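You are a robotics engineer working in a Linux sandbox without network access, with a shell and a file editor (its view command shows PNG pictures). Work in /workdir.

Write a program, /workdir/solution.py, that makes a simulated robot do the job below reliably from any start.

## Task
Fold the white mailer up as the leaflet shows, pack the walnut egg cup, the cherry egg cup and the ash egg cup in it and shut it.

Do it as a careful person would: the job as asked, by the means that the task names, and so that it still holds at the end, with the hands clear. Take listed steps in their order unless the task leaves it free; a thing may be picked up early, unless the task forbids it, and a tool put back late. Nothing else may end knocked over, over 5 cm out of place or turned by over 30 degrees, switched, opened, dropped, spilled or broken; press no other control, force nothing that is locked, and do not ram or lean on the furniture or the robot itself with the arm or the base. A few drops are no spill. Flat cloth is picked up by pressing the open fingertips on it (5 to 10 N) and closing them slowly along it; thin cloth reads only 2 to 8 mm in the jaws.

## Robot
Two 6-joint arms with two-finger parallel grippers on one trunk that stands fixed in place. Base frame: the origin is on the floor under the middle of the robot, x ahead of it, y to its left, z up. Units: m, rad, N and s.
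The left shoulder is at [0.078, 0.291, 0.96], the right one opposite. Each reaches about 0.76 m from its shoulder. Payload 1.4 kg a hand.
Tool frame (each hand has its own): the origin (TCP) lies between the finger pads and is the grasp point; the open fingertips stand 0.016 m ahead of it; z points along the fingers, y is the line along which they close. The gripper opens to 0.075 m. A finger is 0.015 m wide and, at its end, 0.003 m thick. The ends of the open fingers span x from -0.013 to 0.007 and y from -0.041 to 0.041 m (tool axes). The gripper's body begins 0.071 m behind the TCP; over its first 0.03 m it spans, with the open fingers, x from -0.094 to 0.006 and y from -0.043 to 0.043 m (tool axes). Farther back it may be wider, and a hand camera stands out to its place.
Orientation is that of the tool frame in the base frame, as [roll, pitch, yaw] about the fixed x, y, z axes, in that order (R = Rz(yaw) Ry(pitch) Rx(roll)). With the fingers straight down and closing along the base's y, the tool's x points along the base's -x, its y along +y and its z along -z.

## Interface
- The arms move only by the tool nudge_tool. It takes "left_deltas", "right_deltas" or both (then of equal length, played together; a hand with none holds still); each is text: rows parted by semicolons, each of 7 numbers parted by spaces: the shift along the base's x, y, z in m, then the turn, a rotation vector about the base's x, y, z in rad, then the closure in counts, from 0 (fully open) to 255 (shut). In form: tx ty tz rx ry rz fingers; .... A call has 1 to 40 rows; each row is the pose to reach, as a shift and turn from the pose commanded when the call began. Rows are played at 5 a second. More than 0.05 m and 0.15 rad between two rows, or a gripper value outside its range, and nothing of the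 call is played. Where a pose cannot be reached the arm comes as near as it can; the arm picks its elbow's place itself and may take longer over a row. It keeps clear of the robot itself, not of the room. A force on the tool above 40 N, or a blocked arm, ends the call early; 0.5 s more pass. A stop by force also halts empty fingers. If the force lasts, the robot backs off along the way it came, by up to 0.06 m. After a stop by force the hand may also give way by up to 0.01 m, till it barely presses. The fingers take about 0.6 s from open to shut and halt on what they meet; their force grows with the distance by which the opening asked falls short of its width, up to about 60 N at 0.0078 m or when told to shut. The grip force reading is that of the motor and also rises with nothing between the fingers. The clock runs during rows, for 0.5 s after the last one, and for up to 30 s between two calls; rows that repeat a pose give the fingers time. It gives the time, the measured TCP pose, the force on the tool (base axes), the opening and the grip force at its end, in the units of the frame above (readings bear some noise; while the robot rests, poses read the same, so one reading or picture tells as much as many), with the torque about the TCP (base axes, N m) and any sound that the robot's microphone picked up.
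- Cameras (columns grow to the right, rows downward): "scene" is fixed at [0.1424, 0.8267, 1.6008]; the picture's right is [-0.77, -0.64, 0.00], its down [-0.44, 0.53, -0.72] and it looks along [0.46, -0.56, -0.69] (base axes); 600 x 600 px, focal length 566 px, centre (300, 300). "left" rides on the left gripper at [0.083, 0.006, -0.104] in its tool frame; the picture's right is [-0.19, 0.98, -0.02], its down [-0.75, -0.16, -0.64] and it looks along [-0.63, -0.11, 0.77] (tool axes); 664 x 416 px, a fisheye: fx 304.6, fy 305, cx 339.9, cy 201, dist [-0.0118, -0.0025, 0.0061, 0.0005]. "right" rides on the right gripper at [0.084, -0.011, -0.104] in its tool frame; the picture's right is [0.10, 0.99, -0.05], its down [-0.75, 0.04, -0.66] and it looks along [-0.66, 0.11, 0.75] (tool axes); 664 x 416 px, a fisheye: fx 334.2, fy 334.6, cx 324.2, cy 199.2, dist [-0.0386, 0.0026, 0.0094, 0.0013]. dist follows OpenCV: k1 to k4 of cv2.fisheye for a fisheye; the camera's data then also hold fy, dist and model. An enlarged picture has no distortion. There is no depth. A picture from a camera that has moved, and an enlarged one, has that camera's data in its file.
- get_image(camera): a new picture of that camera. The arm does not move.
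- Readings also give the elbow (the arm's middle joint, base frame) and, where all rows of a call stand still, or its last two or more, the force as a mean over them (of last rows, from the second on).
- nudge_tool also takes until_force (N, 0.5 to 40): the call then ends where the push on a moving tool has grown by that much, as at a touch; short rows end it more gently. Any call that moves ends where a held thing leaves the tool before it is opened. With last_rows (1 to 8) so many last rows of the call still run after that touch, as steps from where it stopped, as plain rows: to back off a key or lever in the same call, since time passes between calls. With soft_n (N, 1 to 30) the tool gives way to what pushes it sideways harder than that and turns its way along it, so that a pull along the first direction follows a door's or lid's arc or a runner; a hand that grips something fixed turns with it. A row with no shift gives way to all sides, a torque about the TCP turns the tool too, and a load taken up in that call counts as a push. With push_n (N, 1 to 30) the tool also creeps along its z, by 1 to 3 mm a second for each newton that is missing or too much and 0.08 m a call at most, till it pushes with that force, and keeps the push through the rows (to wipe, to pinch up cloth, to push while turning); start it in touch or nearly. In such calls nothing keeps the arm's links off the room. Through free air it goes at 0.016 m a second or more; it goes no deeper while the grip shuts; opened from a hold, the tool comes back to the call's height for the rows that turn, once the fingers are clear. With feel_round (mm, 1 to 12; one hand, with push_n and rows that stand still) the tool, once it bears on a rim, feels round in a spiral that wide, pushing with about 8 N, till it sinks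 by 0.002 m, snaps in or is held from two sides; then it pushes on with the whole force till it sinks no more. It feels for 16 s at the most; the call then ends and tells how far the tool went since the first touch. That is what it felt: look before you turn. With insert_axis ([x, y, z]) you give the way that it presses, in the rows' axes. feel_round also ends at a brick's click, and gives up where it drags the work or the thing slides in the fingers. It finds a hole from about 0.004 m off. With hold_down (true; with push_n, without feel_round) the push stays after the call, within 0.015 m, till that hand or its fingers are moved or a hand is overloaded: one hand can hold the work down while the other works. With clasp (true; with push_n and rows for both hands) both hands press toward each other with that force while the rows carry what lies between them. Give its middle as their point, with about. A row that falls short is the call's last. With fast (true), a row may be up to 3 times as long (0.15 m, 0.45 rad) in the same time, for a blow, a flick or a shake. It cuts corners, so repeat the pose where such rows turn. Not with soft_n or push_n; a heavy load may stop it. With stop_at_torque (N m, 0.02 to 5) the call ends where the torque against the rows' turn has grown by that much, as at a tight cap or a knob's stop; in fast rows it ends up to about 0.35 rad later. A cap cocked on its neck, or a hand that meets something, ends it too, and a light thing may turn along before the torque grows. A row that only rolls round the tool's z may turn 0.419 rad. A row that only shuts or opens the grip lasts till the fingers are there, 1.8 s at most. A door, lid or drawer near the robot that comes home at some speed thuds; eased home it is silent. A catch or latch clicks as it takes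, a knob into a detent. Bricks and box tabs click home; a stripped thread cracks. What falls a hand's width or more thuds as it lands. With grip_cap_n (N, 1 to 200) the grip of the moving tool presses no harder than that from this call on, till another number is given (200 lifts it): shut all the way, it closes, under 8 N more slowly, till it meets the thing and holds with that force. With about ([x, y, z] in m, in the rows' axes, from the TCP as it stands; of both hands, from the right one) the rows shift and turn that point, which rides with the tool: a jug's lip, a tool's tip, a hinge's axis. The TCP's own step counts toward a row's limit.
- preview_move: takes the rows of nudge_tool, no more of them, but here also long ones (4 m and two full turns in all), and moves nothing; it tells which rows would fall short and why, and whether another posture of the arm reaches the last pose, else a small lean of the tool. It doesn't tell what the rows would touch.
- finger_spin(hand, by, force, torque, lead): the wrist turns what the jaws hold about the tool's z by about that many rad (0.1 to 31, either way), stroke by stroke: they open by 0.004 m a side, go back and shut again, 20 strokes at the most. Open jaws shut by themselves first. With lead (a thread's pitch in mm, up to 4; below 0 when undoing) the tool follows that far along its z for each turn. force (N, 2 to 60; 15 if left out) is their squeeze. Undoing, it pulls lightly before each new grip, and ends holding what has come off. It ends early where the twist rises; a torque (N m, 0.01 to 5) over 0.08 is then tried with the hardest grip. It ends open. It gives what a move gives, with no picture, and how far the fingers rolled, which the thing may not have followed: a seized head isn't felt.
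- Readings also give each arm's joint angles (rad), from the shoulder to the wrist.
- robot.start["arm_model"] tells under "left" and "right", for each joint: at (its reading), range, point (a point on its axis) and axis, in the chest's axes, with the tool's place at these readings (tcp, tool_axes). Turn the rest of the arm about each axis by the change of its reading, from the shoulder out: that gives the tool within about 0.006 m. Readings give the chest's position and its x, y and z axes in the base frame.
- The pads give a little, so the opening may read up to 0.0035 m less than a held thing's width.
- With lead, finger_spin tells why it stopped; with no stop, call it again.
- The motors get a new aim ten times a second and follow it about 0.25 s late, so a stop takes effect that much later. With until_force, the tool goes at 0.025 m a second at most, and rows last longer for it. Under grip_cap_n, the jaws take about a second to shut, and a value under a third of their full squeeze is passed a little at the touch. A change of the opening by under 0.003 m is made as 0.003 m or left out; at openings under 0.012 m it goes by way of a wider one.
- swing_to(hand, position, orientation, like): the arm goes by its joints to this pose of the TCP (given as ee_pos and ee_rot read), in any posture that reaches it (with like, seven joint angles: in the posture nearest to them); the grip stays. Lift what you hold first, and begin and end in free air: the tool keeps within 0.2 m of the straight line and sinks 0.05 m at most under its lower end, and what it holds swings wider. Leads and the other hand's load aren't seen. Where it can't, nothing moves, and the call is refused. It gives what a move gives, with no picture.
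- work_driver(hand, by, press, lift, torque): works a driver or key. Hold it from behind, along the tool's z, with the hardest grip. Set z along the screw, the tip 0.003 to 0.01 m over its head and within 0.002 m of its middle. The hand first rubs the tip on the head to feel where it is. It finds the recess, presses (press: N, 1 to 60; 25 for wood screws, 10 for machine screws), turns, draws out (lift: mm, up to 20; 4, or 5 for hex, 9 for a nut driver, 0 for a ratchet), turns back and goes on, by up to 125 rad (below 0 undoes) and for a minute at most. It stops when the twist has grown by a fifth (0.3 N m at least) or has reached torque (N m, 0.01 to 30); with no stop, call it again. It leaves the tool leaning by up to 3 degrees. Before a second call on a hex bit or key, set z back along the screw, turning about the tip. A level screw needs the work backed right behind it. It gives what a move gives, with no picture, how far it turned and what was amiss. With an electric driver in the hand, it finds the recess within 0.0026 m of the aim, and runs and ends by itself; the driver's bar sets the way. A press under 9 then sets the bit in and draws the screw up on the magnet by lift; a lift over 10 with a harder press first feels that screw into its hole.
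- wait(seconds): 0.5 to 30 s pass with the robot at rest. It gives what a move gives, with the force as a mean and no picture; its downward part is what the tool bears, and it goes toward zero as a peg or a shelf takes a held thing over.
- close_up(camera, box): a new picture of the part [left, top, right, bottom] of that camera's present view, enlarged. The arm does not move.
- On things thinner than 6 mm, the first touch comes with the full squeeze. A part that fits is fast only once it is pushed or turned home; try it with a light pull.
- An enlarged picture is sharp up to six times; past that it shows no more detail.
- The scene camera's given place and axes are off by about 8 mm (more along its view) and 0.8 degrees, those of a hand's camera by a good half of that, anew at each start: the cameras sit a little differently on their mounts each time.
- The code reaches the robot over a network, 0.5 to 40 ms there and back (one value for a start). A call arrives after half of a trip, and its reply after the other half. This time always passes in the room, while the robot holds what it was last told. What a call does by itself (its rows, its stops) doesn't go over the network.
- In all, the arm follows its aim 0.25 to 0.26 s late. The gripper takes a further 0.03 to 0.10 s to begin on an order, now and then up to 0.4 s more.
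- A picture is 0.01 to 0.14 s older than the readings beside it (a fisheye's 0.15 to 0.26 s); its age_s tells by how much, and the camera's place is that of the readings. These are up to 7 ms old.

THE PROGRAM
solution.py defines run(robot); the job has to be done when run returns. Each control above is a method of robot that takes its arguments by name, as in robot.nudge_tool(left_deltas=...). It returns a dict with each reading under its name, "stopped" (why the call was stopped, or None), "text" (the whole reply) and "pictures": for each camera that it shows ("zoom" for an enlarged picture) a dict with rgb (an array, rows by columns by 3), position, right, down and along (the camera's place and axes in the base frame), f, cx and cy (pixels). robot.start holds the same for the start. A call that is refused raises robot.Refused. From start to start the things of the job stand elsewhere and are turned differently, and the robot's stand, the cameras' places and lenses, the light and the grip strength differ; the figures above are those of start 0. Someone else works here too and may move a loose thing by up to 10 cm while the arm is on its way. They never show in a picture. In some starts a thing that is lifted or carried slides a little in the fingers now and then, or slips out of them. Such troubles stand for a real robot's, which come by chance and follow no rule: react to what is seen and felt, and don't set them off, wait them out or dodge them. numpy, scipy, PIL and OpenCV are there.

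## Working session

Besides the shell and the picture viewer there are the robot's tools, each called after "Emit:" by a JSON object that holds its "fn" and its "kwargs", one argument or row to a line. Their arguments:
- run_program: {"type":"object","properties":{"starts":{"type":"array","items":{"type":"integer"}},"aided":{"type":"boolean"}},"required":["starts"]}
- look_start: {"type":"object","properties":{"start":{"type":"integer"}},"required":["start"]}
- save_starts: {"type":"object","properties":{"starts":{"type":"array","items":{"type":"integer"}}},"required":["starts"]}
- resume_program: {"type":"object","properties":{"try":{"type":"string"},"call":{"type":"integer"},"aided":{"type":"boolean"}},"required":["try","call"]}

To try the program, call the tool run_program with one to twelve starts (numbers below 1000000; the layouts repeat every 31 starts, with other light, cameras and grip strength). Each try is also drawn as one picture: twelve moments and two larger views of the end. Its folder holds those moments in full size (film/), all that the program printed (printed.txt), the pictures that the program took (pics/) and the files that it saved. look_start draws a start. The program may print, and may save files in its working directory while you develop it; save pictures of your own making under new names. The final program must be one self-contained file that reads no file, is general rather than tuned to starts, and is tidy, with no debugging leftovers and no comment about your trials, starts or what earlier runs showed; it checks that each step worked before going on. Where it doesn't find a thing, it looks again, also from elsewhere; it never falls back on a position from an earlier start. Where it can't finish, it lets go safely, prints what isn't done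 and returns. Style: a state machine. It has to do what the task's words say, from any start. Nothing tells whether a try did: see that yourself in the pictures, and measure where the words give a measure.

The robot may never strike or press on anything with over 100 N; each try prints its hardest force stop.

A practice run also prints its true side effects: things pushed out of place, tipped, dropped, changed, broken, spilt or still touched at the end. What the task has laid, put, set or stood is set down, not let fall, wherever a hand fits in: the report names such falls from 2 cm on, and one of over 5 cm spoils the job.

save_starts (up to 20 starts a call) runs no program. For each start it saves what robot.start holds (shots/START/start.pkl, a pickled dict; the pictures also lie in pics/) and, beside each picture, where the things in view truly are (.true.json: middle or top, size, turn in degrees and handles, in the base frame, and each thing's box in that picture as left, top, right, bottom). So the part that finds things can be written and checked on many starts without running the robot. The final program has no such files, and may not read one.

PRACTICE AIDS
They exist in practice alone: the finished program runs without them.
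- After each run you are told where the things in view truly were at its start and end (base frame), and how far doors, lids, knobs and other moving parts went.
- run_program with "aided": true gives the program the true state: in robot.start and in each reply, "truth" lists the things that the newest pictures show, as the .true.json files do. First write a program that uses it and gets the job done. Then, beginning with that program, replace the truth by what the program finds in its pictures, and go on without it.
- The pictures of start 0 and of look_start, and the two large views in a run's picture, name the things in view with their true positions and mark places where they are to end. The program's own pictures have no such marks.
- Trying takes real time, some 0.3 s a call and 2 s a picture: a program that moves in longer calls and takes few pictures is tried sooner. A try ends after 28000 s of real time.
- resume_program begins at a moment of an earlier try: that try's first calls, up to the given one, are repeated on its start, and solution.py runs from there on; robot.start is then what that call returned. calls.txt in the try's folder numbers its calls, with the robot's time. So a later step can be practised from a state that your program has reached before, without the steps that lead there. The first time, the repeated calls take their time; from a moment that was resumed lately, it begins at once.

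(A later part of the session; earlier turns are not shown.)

```bash
cd /workdir && wc -l src/*.py dev/*.py && ls runs | tail -5
```

```text
   91 src/10_geom.py
  129 src/20_chain.py
  159 src/30_mailer.py
  234 src/40_view.py
  292 src/50_rig.py
  226 src/60_hands.py
   44 src/70_job.py
  130 dev/dbg.py
   25 dev/dry.py
   37 dev/e1.py
   24 dev/e2.py
   28 dev/e3.py
   23 dev/e4.py
   31 dev/e5.py
   29 dev/e6.py
  122 dev/exp_base.py
  111 dev/kin.py
   31 dev/lib.py
   33 dev/viz.py
   18 dev/x1.py
   24 dev/x2.py
   15 dev/x3.py
 1856 total
027_start13
028_start13
029_start13
030_start13
031_start13
```

```bash
cd /workdir && cat src/10_geom.py src/20_chain.py src/30_mailer.py
```

```text
import copy
import itertools
from collections import namedtuple

import cv2
import numpy as np
from scipy import ndimage
from scipy.optimize import least_squares
from scipy.spatial.transform import Rotation

# ---------------------------------------------------------------- geometry

X, Y, Z = np.eye(3)
SIDES = ("left", "right")
OTHER = {"left": "right", "right": "left"}
SIGN = {"left": -1, "right": 1}


def unit(v):
    v = np.asarray(v, float)
    return v / np.maximum(np.linalg.norm(v, axis=-1, keepdims=True), 1e-12)


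def rotvec(v):
    angle = np.sqrt(v[0] ** 2 + v[1] ** 2 + v[2] ** 2)
    if angle < 1e-12:
        return np.eye(3)
    x, y, z = np.asarray(v) / angle
    k = np.array([[0, -z, y], [z, 0, -x], [-y, x, 0]])
    return np.eye(3) + np.sin(angle) * k + (1 - np.cos(angle)) * k @ k


def turn(axis, degrees):
    return rotvec(np.asarray(axis, float) * np.radians(degrees))


def logrot(r):
    v = np.array([r[2, 1] - r[1, 2], r[0, 2] - r[2, 0], r[1, 0] - r[0, 1]]) / 2
    sine, cosine = np.sqrt(v @ v), (r[0, 0] + r[1, 1] + r[2, 2] - 1) / 2
    if cosine < -0.95:
        return Rotation.from_matrix(r).as_rotvec()
    return v * np.arctan2(sine, cosine) / sine if sine > 1e-12 else v


def pose(p=(0, 0, 0), r=np.eye(3)):
    t = np.eye(4)
    t[:3, :3], t[:3, 3] = r, p
    return t


def invert(t):
    return pose(-t[:3, 3] @ t[:3, :3], t[:3, :3].T)


def apply(t, points):
    return np.asarray(points, float) @ t[:3, :3].T + t[:3, 3]


def about(point, r):
    return pose(point - r @ point, r)


def twist(point, step):
    return shifted(about(point, rotvec(step[3:])), step[:3])


def lever(r, centre, point):
    """How a twist about centre, given in the axes r, moves a frame at point."""
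    return np.block([[r, np.cross(r.T, point - centre).T], [np.zeros((3, 3)), r]])


def difference(a, b):
    """Shift and rotation vector that lead from pose b to pose a."""
    return np.r_[a[:3, 3] - b[:3, 3], logrot(a[:3, :3] @ b[:3, :3].T)]


def moved(t, step):
    return pose(t[:3, 3] + step[:3], rotvec(step[3:]) @ t[:3, :3])


def shifted(t, shift):
    return pose(t[:3, 3] + shift, t[:3, :3])


def axes(z, x):
    """Tool axes with the fingers along z and the camera on the side of x."""
    z = unit(z)
    y = unit(np.cross(z, x))
    return np.column_stack([np.cross(y, z), y, z])


# ---------------------------------------------------------------- the arms' build

TIP, WRIST = np.array([0, 0, 16.0]), np.array([-44.5, 0, -166])
OPEN = 75.0
FINGER = 10.5


def finger_skin():
    """Points on the outside of the shut fingers (tool frame)."""
    z = np.arange(-70, 16.1, 2)
    slant = np.interp(z, [-53, -47, -40, -30, 16], [-94, -70, -55, -45, -6])
    half = np.interp(z, [-57, -35, -12, 16], [26, 17, 7, 1.8])
    return np.vstack([np.column_stack([6 + k * (slant - 6), s * half, z]) for k in (0, 0.33, 0.67, 1) for s in (-1, 1)])


FINGER_SKIN = finger_skin()


def hand_balls(gap):
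    """Balls (x, y, z, radius; tool frame) that cover a hand whose jaws stand gap apart."""
    balls = [(-44.5, 0, z, 32) for z in (-110, -135, -160, -185)]
    balls += [(x, y, -83, 14) for x in (-84, -57, -30, -4) for y in (-32, 0, 32)]
    balls += [(-84, 0, -102, 16), (85, 0, -120, 20)] + [(x, 0, -122, 11) for x in (0, 20, 40, 60)]
    for x, z, r in ((4, 14, 2), (-5, 14, 2), (4, 8, 2), (-10, 8, 2), (3, 2, 3), (-14, 2, 3), (3, -4, 3), (-19, -4, 3),
                    (2, -12, 4), (-11, -12, 4), (-24, -12, 4), (0, -24, 6.5), (-16, -24, 6.5), (-31, -24, 6.5),
                    (-3, -40, 10), (-22, -40, 10), (-42, -40, 10),
                    (-6, -60, 13), (-32, -60, 13), (-58, -58, 13), (-82, -63, 13)):
        balls += [(x, s * (gap / 2 + r - 0.5), z, r) for s in (-1, 1)]
    return np.array(balls, float)


def ball_gap(a, b):
    square = (a[:, :3] ** 2).sum(1)[:, None] + (b[:, :3] ** 2).sum(1) - 2 * a[:, :3] @ b[:, :3].T
    return float((np.sqrt(np.maximum(square, 0)) - a[:, None, 3] - b[:, 3]).min(initial=999))


class Chain:
    """One arm's kinematics in the base frame."""
    JOINTS = [0, 1, 3, 4, 5, 6]

    def __init__(self, start, side):
        model = start["arm_model"][side]
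        chest = pose(np.array(start["chest position"]) * 1000, np.array(start["chest axes"]).T)
        self.at = np.array(model["at"])[self.JOINTS]
        self.limits = np.array(model["range"])[self.JOINTS]
        self.points = apply(chest, np.array(model["point"])[self.JOINTS] * 1000)
        self.axes = unit(np.array(model["axis"])[self.JOINTS] @ chest[:3, :3].T)
        tool = Rotation.from_matrix(chest[:3, :3] @ np.array(model["tool_axes"]).T).as_matrix()
        self.tool = pose(apply(chest, np.array(model["tcp"]) * 1000), tool)

    def adjusted(self, errors):
        """This chain with its errors: rows of lasting and passing joint offsets, then a twist for each link."""
        chain = copy.deepcopy(self)
        chain.at = self.at - errors[0] - errors[1]
        bent = np.eye(4)
        for i in range(6):
            bent = bent @ twist(self.points[i], errors[2 + i])
            chain.points[i], chain.axes[i] = apply(bent, self.points[i]), bent[:3, :3] @ self.axes[i]
        chain.tool = bent @ twist(self.tool[:3, 3], errors[8]) @ self.tool
        return chain

    def sensitivity(self, q):
        """How each of those errors moves the tool."""
        tool, jacobian, points = self.forward(q)
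        blocks, r = [jacobian, jacobian], np.eye(3)
        for i in range(6):
            blocks.append(lever(r, points[i], tool[:3, 3]))
            r = r @ rotvec(self.axes[i] * (q[i] - self.at[i]))
        return np.hstack(blocks + [lever(r, tool[:3, 3], tool[:3, 3])])

    def forward(self, q):
        """The tool's pose, the Jacobian and a point on each joint's axis."""
        r, p = np.eye(3), np.zeros(3)
        points, lines = np.empty((6, 3)), np.empty((6, 3))
        for i in range(6):
            points[i], lines[i] = r @ self.points[i] + p, r @ self.axes[i]
            r = r @ rotvec(self.axes[i] * (q[i] - self.at[i]))
            p = points[i] - r @ self.points[i]
        tool = pose(p, r) @ self.tool
        arm = tool[:3, 3] - points
        swing = lines[:, [1, 2, 0]] * arm[:, [2, 0, 1]] - lines[:, [2, 0, 1]] * arm[:, [1, 2, 0]]
        return tool, np.vstack([swing.T, lines.T]), points

    def guess(self, goal):
        """Rough joint angles for a tool pose, in closed form."""
        wrist, fingers = apply(goal, WRIST) - self.points[0], goal[:3, 2]
        radial = unit(wrist * [1, 1, 0])
        across = np.cross(Z, radial)
        link = unit(fingers - (fingers @ across) * across)
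        shoulder = self.points[1] - self.points[0]
        reach = wrist - 74 * link - np.hypot(*shoulder[:2]) * radial - shoulder[2] * Z
        upper, lower, far = *np.linalg.norm(np.diff(self.points[1:4], axis=0), axis=1), np.linalg.norm(reach)
        lift = np.arctan2(reach @ radial, reach[2]) - np.arccos(min((upper ** 2 + far ** 2 - lower ** 2) / (2 * upper * far), 1))
        elbow = 0.24 + np.arccos(np.clip((far ** 2 - upper ** 2 - lower ** 2) / (2 * upper * lower), -1, 1))
        pitch = np.arctan2(link @ radial, link[2]) % (2 * np.pi) - lift - elbow
        under, sign = np.cross(across, link), np.sign(self.axes[0, 2])
        return np.array([sign * np.arctan2(radial[1], radial[0]), lift, elbow, pitch, np.arccos(sign * fingers @ across),
                         -sign * np.arctan2(goal[:3, 1] @ under, goal[:3, 0] @ under)])

    def inverse(self, goal, q, margin=0.0):
        """Joint angles near q for a tool pose, and by how much they miss it."""
        weight = np.array([1, 1, 1, 200, 200, 200])
        for _ in range(30):
            tool, jacobian, _ = self.forward(q)
            error = difference(goal, tool) * weight
            if error @ error < 0.003:
                break
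            jacobian = jacobian * weight[:, None]
            step = np.linalg.solve(jacobian.T @ jacobian + 50 * np.eye(6), jacobian.T @ error)
            step *= min(1, 0.4 / np.abs(step).max())
            before, q = q, np.clip(q + step, self.limits[:, 0] + margin, self.limits[:, 1] - margin)
            if np.abs(q - before).max() < 1e-5:
                break
        return q, float(np.sqrt(error @ error))

    def balls(self, q, gap):
        """Balls that cover the hand and the arm."""
        tool, jacobian, p = self.forward(q)
        hand = hand_balls(gap)
        hand[:, :3] = apply(tool, hand[:, :3])
        wrist = apply(tool, WRIST)
        out = unit(p[4] - wrist)
        bend = p[2] + 60 * rotvec(-1.33 * jacobian[3:, 2]) @ unit(p[3] - p[2])
        rest = [[*(p[1] + s * (p[2] - p[1])), 42] for s in np.linspace(0.2, 1, 6)]
        rest += [[*(bend + s * (p[3] - bend)), 37] for s in np.linspace(0, 0.86, 7)]
        rest += [[*p[3], 43], [*(wrist + 66 * out), 41], [*((wrist + p[3]) / 2 + 45 * out), 36]]
        return np.vstack([hand, rest])


# ---------------------------------------------------------------- the mailer's cut
# Mailer frame: origin on the table under the floor's middle, x to the right, y toward the lid, z up.

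CARD = 1.5
HALF_WIDTH, HALF_DEPTH, WALL = 90.7, 58.6, 53.5


def arc(centre, radius, start, end):
    return [(centre[0] + radius * np.cos(a), centre[1] + radius * np.sin(a))
            for a in np.radians(np.linspace(start, end, 5))]


def mirrored(half):
    return half + [(-x, y) for x, y in half[::-1]]


class Panel:
    """A stiff piece of the blank, hinged on its parent at a crease through `at`; `out` points away from it."""

    def __init__(self, parent, at, out, outline):
        self.parent = parent
        self.at, self.out = np.array([*at, CARD / 2]), np.array([*out, 0.0])
        self.axis = np.cross(self.out, Z)
        self.outline = np.array(outline, float)


def cut_panels():
    w, d, top = HALF_WIDTH, HALF_DEPTH, HALF_DEPTH + WALL
    notch = arc((0, -112.6), 10.8, 0, 80)
    panels = {
        "floor": Panel(None, (0, 0), (1, 0), mirrored([(w, -d), (w, d)])),
        "front": Panel("floor", (0, -d), (0, -1), mirrored([(88.4, -d), (88.4, -112.6)] + notch)),
        "back": Panel("floor", (0, d), (0, 1), mirrored([(88.4, d), (88.4, top)])),
        "lid": Panel("back", (0, top), (0, 1), mirrored([(82.4, top), (82.4, 225.8)])),
        "tuck": Panel("lid", (0, 225.8), (0, 1), mirrored([(79, 225.8)] + arc((57, 253), 22, 0, 90))),
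    }
    ear = np.array([(88.4, 60.7), (139, 60.7), (143, 64.7), (143, 94.8), (118, 108.6), (88.4, 111)])
    inner = [(149.5, 56.2), (202.3, 53.3), (202.3, -53.3), (149.5, -56.2)]
    wing = [(82.4, 114), (92.5, 116.5), (103.6, 124.2), (110.4, 131.7), (128.6, 162.3), (128.6, 206), (82.4, 222)]
    for side, s in SIGN.items():
        for name, parent, at, outline in (
                ("front ear", "front", (88.4, -85), ear * (1, -1)),
                ("back ear", "back", (88.4, 85), ear),
                ("outer", "floor", (w, 0), [(w, -59), (144.9, -59), (144.9, 59), (w, 59)]),
                ("top", side + " outer", (144.9, 0), [(144.9, -56), (149.5, -56), (149.5, 56), (144.9, 56)]),
                ("inner", side + " top", (149.5, 0), inner),
                ("wing", "lid", (82.4, 170), wing)):
            panels[f"{side} {name}"] = Panel(parent, (s * at[0], at[1]), (s, 0), np.array(outline) * (s, 1))
    return panels


PANELS = cut_panels()
NAMES = list(PANELS)
SLOTS = [np.array([(84.5, 18.5), (88, 18.5), (88, 43.2), (84.5, 43.2)]) * (a, b) for a in (-1, 1) for b in (-1, 1)]
MAP_SCALE, MAP_ORIGIN, MAP_SIZE = 4, np.array([220, 130]), 1760


def panel_map():
    """The flat blank as a picture of panel numbers (-1: no card)."""
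    picture = np.full((MAP_SIZE, MAP_SIZE), -1, np.int16)
    for number, outline in [*enumerate(p.outline for p in PANELS.values()), *((-1, slot) for slot in SLOTS)]:
        cv2.fillPoly(picture, [np.round((outline + MAP_ORIGIN) * MAP_SCALE).astype(np.int32)], number)
    return picture


PANEL_MAP = panel_map()
PANEL_DISTANCE = np.array([ndimage.distance_transform_edt(PANEL_MAP[::MAP_SCALE, ::MAP_SCALE] != number)
                           for number in range(len(NAMES))], np.float32)


def panel_at(points):
    cell = np.clip((points[..., :2] + MAP_ORIGIN) * MAP_SCALE + 0.5, 0, MAP_SIZE - 1).astype(int)
    return PANEL_MAP[cell[..., 1], cell[..., 0]]


def edge_samples():
    """Points along all outlines: panel number, place, outward normal, and whether the card is cut there."""
    rows = []
    for number, outline in [*enumerate(p.outline for p in PANELS.values()), *((0, slot) for slot in SLOTS)]:
        for a, b in zip(outline, np.roll(outline, -1, 0)):
            count = int(np.linalg.norm(b - a) / 3.4)
            out = unit([b[1] - a[1], a[0] - b[0]])
            out *= -1 if panel_at((a + b) / 2 + 0.7 * out) == number else 1
            rows += [(number, *(a + (b - a) * (k + 0.5) / count), CARD / 2, *out, 0) for k in range(count)]
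    rows = np.array(rows)
    return rows[:, 0].astype(int), rows[:, 1:4], rows[:, 4:], panel_at(rows[:, 1:4] + 0.7 * rows[:, 4:]) < 0


EDGE_PANEL, EDGE_POINT, EDGE_OUT, EDGE_CUT = edge_samples()


def carried_by(hinge):
    """Which panels move with a crease."""
    def hangs(name):
        return name is not None and (name == hinge or hangs(PANELS[name].parent))
    return np.array([hangs(name) for name in NAMES])


CARRIED = {name: carried_by(name) for name in NAMES}


def place(placed, panel, points):
    return np.einsum("nij,nj->ni", placed[panel, :3, :3], points) + placed[panel, :3, 3]


class Mailer:
    """Where the mailer lies and how far each crease is folded (degrees)."""

    def __init__(self, frame, angles=None):
        self.frame, self.placed = frame, None
        self.angles = dict.fromkeys(NAMES[1:], 0.0) | (angles or {})

    def folded(self, angles):
        return Mailer(self.frame, self.angles | angles)

    def rolled(self, side, degrees):
        """The mailer with one side lifted off the table."""
        return Mailer(self.frame @ about(-100.0 * SIGN[side] * X, turn(Y, -SIGN[side] * degrees)), self.angles)

    def yaw(self):
        return np.degrees(np.arctan2(self.frame[1, 0], self.frame[0, 0]))

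    def placements(self):
        """For each panel, the transform from the flat blank into the base frame."""
        if self.placed is None:
            placed = {"floor": self.frame}
            for name in NAMES[1:]:
                panel = PANELS[name]
                placed[name] = placed[panel.parent] @ about(panel.at, turn(panel.axis, self.angles[name]))
            self.placed = np.array(list(placed.values()))
        return self.placed

    def placement(self, name):
        return self.placements()[NAMES.index(name)]

    def gap(self, balls, touching=()):
        """How far balls stay from the card; the fingers may meet the floor and the panels named."""
        placed = self.placements()
        local = (balls[:, :3] - placed[:, None, :3, 3]) @ placed[:, :3, :3]
        cell = np.clip(local[..., :2] + MAP_ORIGIN, 0, len(PANEL_DISTANCE[0]) - 1)
        column, row = np.round(cell).astype(int).transpose(2, 0, 1)
        beside = PANEL_DISTANCE[np.arange(len(NAMES))[:, None], row, column] + np.abs(local[..., :2] + MAP_ORIGIN - cell).max(-1)
        allowed = np.array([name in touching or self.lies(name) for name in NAMES])[:, None] & (balls[:, 3] < FINGER)
        return float(np.where(allowed, 999, np.hypot(beside, local[..., 2]) - balls[:, 3] - 1).min())

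    def lies(self, name):
        return name == "floor" or self.angles[name] < 8 and self.lies(PANELS[name].parent)


def cast(placed, eye, rays):
    """Distance along each ray to each panel (inf where it misses)."""
    turns, origins = placed[:, :3, :3], placed[:, :3, 3]
    start = np.einsum("pij,pi->pj", turns, eye - origins)[:, None]
    way = rays @ turns
    reach = (CARD / 2 - start[..., 2]) / np.where(np.abs(way[..., 2]) < 1e-6, 1e-6, way[..., 2])
    hit = panel_at(start + reach[..., None] * way) == np.arange(len(placed))[:, None]
    return np.where(hit & (reach > 0), reach, np.inf)
```

```bash
cd /workdir && cat src/40_view.py src/70_job.py
```

```text
# ---------------------------------------------------------------- pictures

class View:
    """A picture with its camera (axes: right, down, along) and the balls that may hide things from it."""

    def __init__(self, picture):
        self.rgb = np.asarray(picture["rgb"], np.float32)
        self.pale = cv2.GaussianBlur(0.7 * self.rgb[..., 2] + 0.3 * self.rgb[..., 1], (0, 0), 0.6)
        turned = Rotation.from_matrix(np.column_stack([picture[k] for k in ("right", "down", "along")])).as_matrix()
        self.given = pose(np.array(picture["position"]) * 1000, turned)
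        self.camera = self.given
        self.focal = np.array([picture["f"], picture.get("fy") or picture["f"]])
        self.centre = np.array([picture["cx"], picture["cy"]]) - 0.5
        self.lens = picture["dist"] if picture.get("model") == "fisheye" else None
        self.balls = np.zeros((0, 4))

    def put(self, camera, balls):
        self.camera = camera
        self.balls = balls[np.linalg.norm(balls[:, :3] - camera[:3, 3], axis=1) > 60] + [0, 0, 0, 5]

    def bend(self, angle):
        return angle * (1 + sum(k * angle ** (2 * i + 2) for i, k in enumerate(self.lens)))

    def project(self, points):
        d = apply(invert(self.camera), points)
        if self.lens is None:
            return self.centre + self.focal * d[..., :2] / np.maximum(d[..., 2:], 1)
        off = np.maximum(np.linalg.norm(d[..., :2], axis=-1, keepdims=True), 1e-9)
        return self.centre + self.focal * d[..., :2] / off * self.bend(np.minimum(np.arctan2(off, d[..., 2:]), 1.4))

    def rays(self, pixels):
        d = (np.asarray(pixels, float) - self.centre) / self.focal
        off = np.maximum(np.linalg.norm(d, axis=-1, keepdims=True), 1e-9)
        angle = np.arctan(off)
        if self.lens is not None:
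            angle = off
            for _ in range(6):
                angle = angle + 0.8 * (off - self.bend(np.minimum(angle, 1.4)))
        return np.concatenate([d / off * np.sin(angle), np.cos(angle)], -1) @ self.camera[:3, :3].T

    def sample(self, picture, pixels):
        if not pixels.size:
            return np.zeros(pixels.shape[:-1] + picture.shape[2:])
        flat = pixels.reshape(-1, pixels.shape[-2], 2).astype(np.float32)
        values = cv2.remap(picture, flat[..., 0], flat[..., 1], cv2.INTER_LINEAR, borderMode=cv2.BORDER_REPLICATE)
        return values.reshape(pixels.shape[:-1] + picture.shape[2:])

    def shows(self, points):
        """Which points lie in the picture and not behind an arm."""
        pixels = self.project(points)
        inside = ((pixels > 3) & (pixels < np.array(self.rgb.shape[1::-1]) - 4)).all(-1)
        if self.lens is not None:
            inside &= np.linalg.norm(pixels - self.centre, axis=-1) < 0.47 * self.rgb.shape[1]
        sight, balls = points - self.camera[:3, 3], self.balls[:, :3] - self.camera[:3, 3]
        along = unit(sight) @ balls.T
        hidden = ((balls ** 2).sum(1) - along ** 2 < self.balls[:, 3] ** 2) & (along > 0)
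        return inside & ~(hidden & (along < np.linalg.norm(sight, axis=-1)[..., None] + 5)).any(-1)


def find_fingertip(view, point):
    """The pixel of a dark fingertip's end, near where point should show against something pale; or None."""
    x, y = np.round(view.project(point)).astype(int) - 36
    patch = cv2.resize(view.pale[y:y + 80, x:x + 72], None, fx=4, fy=4, interpolation=cv2.INTER_CUBIC)
    dark, pale = np.percentile(patch, [2, 70])
    parts, count = ndimage.label(ndimage.binary_opening(patch < (dark + pale) / 2, iterations=3))
    sizes = [(parts == k).sum() * (parts[-4] == k).any() for k in range(1, count + 1)]
    if pale < 1.6 * dark or not any(sizes):
        return None
    rows, columns = np.nonzero(parts == 1 + np.argmax(sizes))
    end = np.array([columns[rows < rows.min() + 4].mean() + 0.5, rows.min()])
    return end / 4 - 0.5 + (x, y) if rows.min() > 8 else None


class Outline:
    """The mailer's edges that a view should show as a step from white card to something darker."""

    def __init__(self, view, mailer, chosen=None):
        placed, eye = mailer.placements(), view.camera[:3, 3]
        index = np.flatnonzero(np.ones(len(EDGE_PANEL)) if chosen is None else chosen[EDGE_PANEL])
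        panel = EDGE_PANEL[index]
        turns = placed[panel, :3, :3]
        point = place(placed, panel, EDGE_POINT[index])
        out, normal = np.einsum("nij,nj->ni", turns, EDGE_OUT[index]), turns[:, :, 2]
        along = np.cross(normal, out)
        sight, far = unit(point - eye), np.linalg.norm(point - eye, axis=1)
        facing = -(sight * normal).sum(1)
        aside = unit(np.cross(sight, along))
        aside *= np.sign((aside * out).sum(1))[:, None]
        within = cast(placed, eye, unit(point - 1.2 * aside - eye)).min(0)
        beyond = cast(placed, eye, unit(point + 2 * aside - eye)).min(0)
        free = np.isinf(beyond)
        cut_face = EDGE_CUT[index] & ((sight * out).sum(1) < -0.25) & (beyond > far - 3)
        keep = (np.abs(facing) > 0.12) & (np.abs(within - far) < 2 + 1.3 / np.maximum(np.abs(facing), 0.12))
        keep &= (free | cut_face) & view.shows(point)
        self.index, self.panel, self.free, self.aside = index[keep], panel[keep], free[keep], aside[keep]
        rim = np.where(EDGE_CUT[index, None], normal * np.sign(facing)[:, None], aside)
        self.point = (point + rim * CARD / 2)[keep]
        self.pixel = view.project(self.point)
        self.slope = np.stack([view.project(self.point + 0.1 * a) - self.pixel for a in np.eye(3)], -1) * 10
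        run = unit(np.einsum("nij,nj->ni", self.slope, along[keep]))
        across = run[:, ::-1] * (1, -1)
        self.across = across * np.sign((across * np.einsum("nij,nj->ni", self.slope, aside[keep])).sum(1))[:, None]
        self.view = view

    def drops(self, reach):
        """How steeply the picture darkens across each edge, from -reach to reach pixels off it."""
        offsets = np.arange(-reach - 4, reach + 2)
        line = self.view.sample(self.view.pale, self.pixel[:, None] + offsets[:, None] * self.across[:, None])
        return (line[:, 3:-2] - line[:, 5:]) / (ndimage.maximum_filter1d(line, 9, axis=1)[:, 4:-1] + 25)

    def measure(self, reach):
        """For each edge, the distance to the likeliest step in the picture, and that step's clearness (0 to 1)."""
        drop = self.drops(reach + 1)
        offsets = np.arange(-reach, reach + 1)
        peak = (drop[:, 1:-1] >= drop[:, :-2]) & (drop[:, 1:-1] >= drop[:, 2:])
        best = np.argmax(np.minimum(drop[:, 1:-1], 0.25) * peak * np.exp(-(offsets / reach) ** 2), 1)
        a, b, c = (drop[np.arange(len(best)), best + k] for k in range(3))
        fine = np.clip((a - c) / np.minimum(2 * (a - 2 * b + c), -1e-6), -0.5, 0.5)
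        return offsets[best] + fine, np.clip((b - 0.03) / 0.06, 0, 1) * peak[np.arange(len(best)), best]

    def found(self, slack=1.5):
        """How surely each edge is there (0 to 1)."""
        off, clear = self.measure(int(2 * slack))
        return clear * np.exp(-(off / slack) ** 2 / 2)

    def evidence(self, slack=1.5):
        return float((self.found(slack) - np.where(self.free, 0.45, 0.3)).sum())


class Fit:
    """Fits a camera's correction (a twist about pivot) and the crease angles to the edges in one view."""

    def __init__(self, view, mailer, pivot, spread, doubt):
        self.view, self.mailer, self.pivot, self.spread = view, mailer, pivot, spread
        self.first_camera = view.camera
        self.first_angles = np.array(list(mailer.angles.values()))
        self.doubt = doubt
        self.step = np.zeros(6)
        self.cover = np.diag(np.r_[np.zeros(6), np.radians(list(doubt.values())) ** 2])
        self.cover[:6, :6] = spread
        self.prior = np.linalg.inv(self.cover)

    def set_step(self, step):
        self.step = step
        self.view.camera = twist(self.pivot, step) @ self.first_camera

    def refine(self, reaches, chosen=None):
        for reach in reaches:
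            edges = Outline(self.view, self.mailer, chosen)
            off, clear = edges.measure(reach)
            pull = np.einsum("ni,nij->nj", edges.across, edges.slope)
            columns = [-pull, -np.cross(edges.point - self.pivot, pull)]
            for name, placed in zip(NAMES[1:], self.mailer.placements()[1:]):
                arm = np.cross(edges.point - apply(placed, PANELS[name].at), pull)
                columns.append(arm @ placed[:3, :3] @ PANELS[name].axis * CARRIED[name][edges.panel])
            jacobian = np.column_stack(columns)
            state = np.r_[self.step, np.radians(list(self.mailer.angles.values()) - self.first_angles)]
            change = np.zeros(len(state))
            for k in range(5):
                scale = max(0.9, reach / (1.5 + k))
                weight = clear / (1 + ((off - jacobian @ change) / scale) ** 2) ** 2 / (2 * scale ** 2)
                self.cover = np.linalg.inv(jacobian.T @ (jacobian * weight[:, None]) + self.prior)
                change = self.cover @ (jacobian.T @ (weight * off) - self.prior @ state)
            state += change
            self.set_step(state[:6])
            self.mailer = self.mailer.folded(dict(zip(NAMES[1:], self.first_angles + np.degrees(state[6:]))))

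    def guesses(self, chosen):
        """Camera corrections, drawn from the prior, under which the card's outline encloses something pale."""
        edges = Outline(self.view, self.mailer, chosen)
        pick = np.flatnonzero(edges.free)[::max(1, edges.free.sum() // 70)]
        if len(pick) < 10:
            return []
        probes = np.vstack([edges.point[pick] + s * edges.aside[pick] for s in (-9, 9)]) - self.pivot
        smooth = cv2.GaussianBlur(np.log(self.view.pale + 60), (0, 0), 3)
        random, root = np.random.default_rng(0), np.linalg.cholesky(self.spread)

        def best(draws, count):
            steps = draws @ root.T
            points = (probes - steps[:, None, :3]) @ Rotation.from_rotvec(steps[:, 3:]).as_matrix() + self.pivot
            pale = self.view.sample(smooth, self.view.project(points))
            score = np.clip(pale[:, :len(pick)] - pale[:, len(pick):], -0.3, 0.3).mean(1)
            return draws[np.argsort(0.002 * (draws ** 2).sum(1) - score)[:count]]

        draws = best(random.normal(size=(3000, 6)), 40)
        for width, count in ((0.4, 30), (0.2, 20), (0.1, 3)):
            draws = best(np.repeat(draws, 30, 0) + width * random.normal(size=(30 * len(draws), 6)), count)
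        return list(draws @ root.T)

    def find_camera(self, chosen):
        mailer, results = self.mailer, []

        def attempt(step):
            self.mailer = mailer
            self.set_step(step)
            self.refine((18, 12, 7, 4, 3), chosen)
            edges = Outline(self.view, self.mailer, chosen)
            results.append((edges.evidence() - self.step @ self.prior[:6, :6] @ self.step / 2, self.step, self.mailer))
            return edges.evidence() > max(35, 0.4 * len(edges.index))

        if not attempt(np.zeros(6)):
            self.mailer = mailer
            self.set_step(np.zeros(6))
            any(attempt(step) for step in self.guesses(chosen))
        _, step, self.mailer = max(results, key=lambda result: result[0])
        self.set_step(step)

    def scan(self, name, chosen):
        """Tries all likely angles of one crease."""
        middle, doubt = self.first_angles[NAMES.index(name) - 1], self.doubt[name]
        pace = 1.0 if name in ("back", "lid") else 2.0
        angles = np.arange(max(middle - 2.5 * doubt, -60 if name == "lid" else -4), min(middle + 2.5 * doubt, 140), pace)
        scores = [Outline(self.view, self.mailer.folded({name: a}), chosen).evidence(2) - ((a - middle) / doubt) ** 2
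                  for a in angles]
        if scores:
            self.mailer = self.mailer.folded({name: angles[int(np.argmax(scores))]})

    def solve(self):
        open_creases = [name for name in NAMES[1:] if self.doubt[name] > 6]

        def settled():
            return ~np.any([np.zeros(len(NAMES), bool)] + [CARRIED[name] for name in open_creases], 0)

        self.find_camera(settled())
        while open_creases:
            name = open_creases.pop(0)
            self.scan(name, settled() | CARRIED[name])
            self.refine((5, 3), settled())
        self.refine((3, 3))
        edges = Outline(self.view, self.mailer)
        self.found, self.panel = edges.found(), edges.panel
        return edges.evidence() > max(15, 0.15 * len(edges.index))


# ---------------------------------------------------------------- the job

class Job(Hands):

    def calibrate_mount(self, side):
        """Finds the hand camera's true place from its own fingertips, seen against the blank."""
        arm = self.arms[side]
        tips = np.array([[6, s * (OPEN / 2 + 0.8), 16] for s in (-1, 1)])

        def worth(view, q):
            eye = view.camera[:3, 3]
            around = view.project(apply(arm.chain.forward(q)[0], tips))[:, None] + np.mgrid[-50:51:20, -50:51:20].reshape(2, -1).T
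            return np.isfinite(cast(self.mailer.placements(), eye, view.rays(around.reshape(-1, 2))).min(0)).mean() \
                - 0.01 * np.linalg.norm(q - arm.q)

        for _ in range(4):
            self.vantage(side, apply(self.mailer.frame, 60 * Y), worth, (230, 300))
            view = self.view(side)
            pixels = [find_fingertip(view, p) for p in apply(arm.tool(), tips)]
            if all(p is not None for p in pixels):
                fit = least_squares(lambda d: (view.project(apply(arm.tool(), tips - d)) - pixels).ravel(), np.zeros(3))
                if np.abs(fit.fun).max() < 2.5 and np.linalg.norm(fit.x) < 32:
                    arm.mount = shifted(arm.mount, fit.x)
                    view.camera = arm.tool() @ arm.mount
                    return view
        raise Trouble(f"the {side} camera doesn't show the fingertips")

    def calibrate(self, side):
        arm = self.arms[side]
        self.park(OTHER[side])
        good = bool(self.fit(side, self.calibrate_mount(side)))

        def worth(view, q):
            spread = self.belief.expect(side, arm.chain.sensitivity(q), arm.chain.forward(q)[0][:3, 3])[1]
            return np.linalg.slogdet(spread)[1] + min(len(Outline(view, self.mailer).index), 330) / 15

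        for _ in range(9):
            self.vantage(side, apply(self.mailer.frame, 20 * Y), worth)
            good += bool(self.look(side))
            if good == 5:
                return
        raise Trouble(f"the {side} camera doesn't show the mailer")
```

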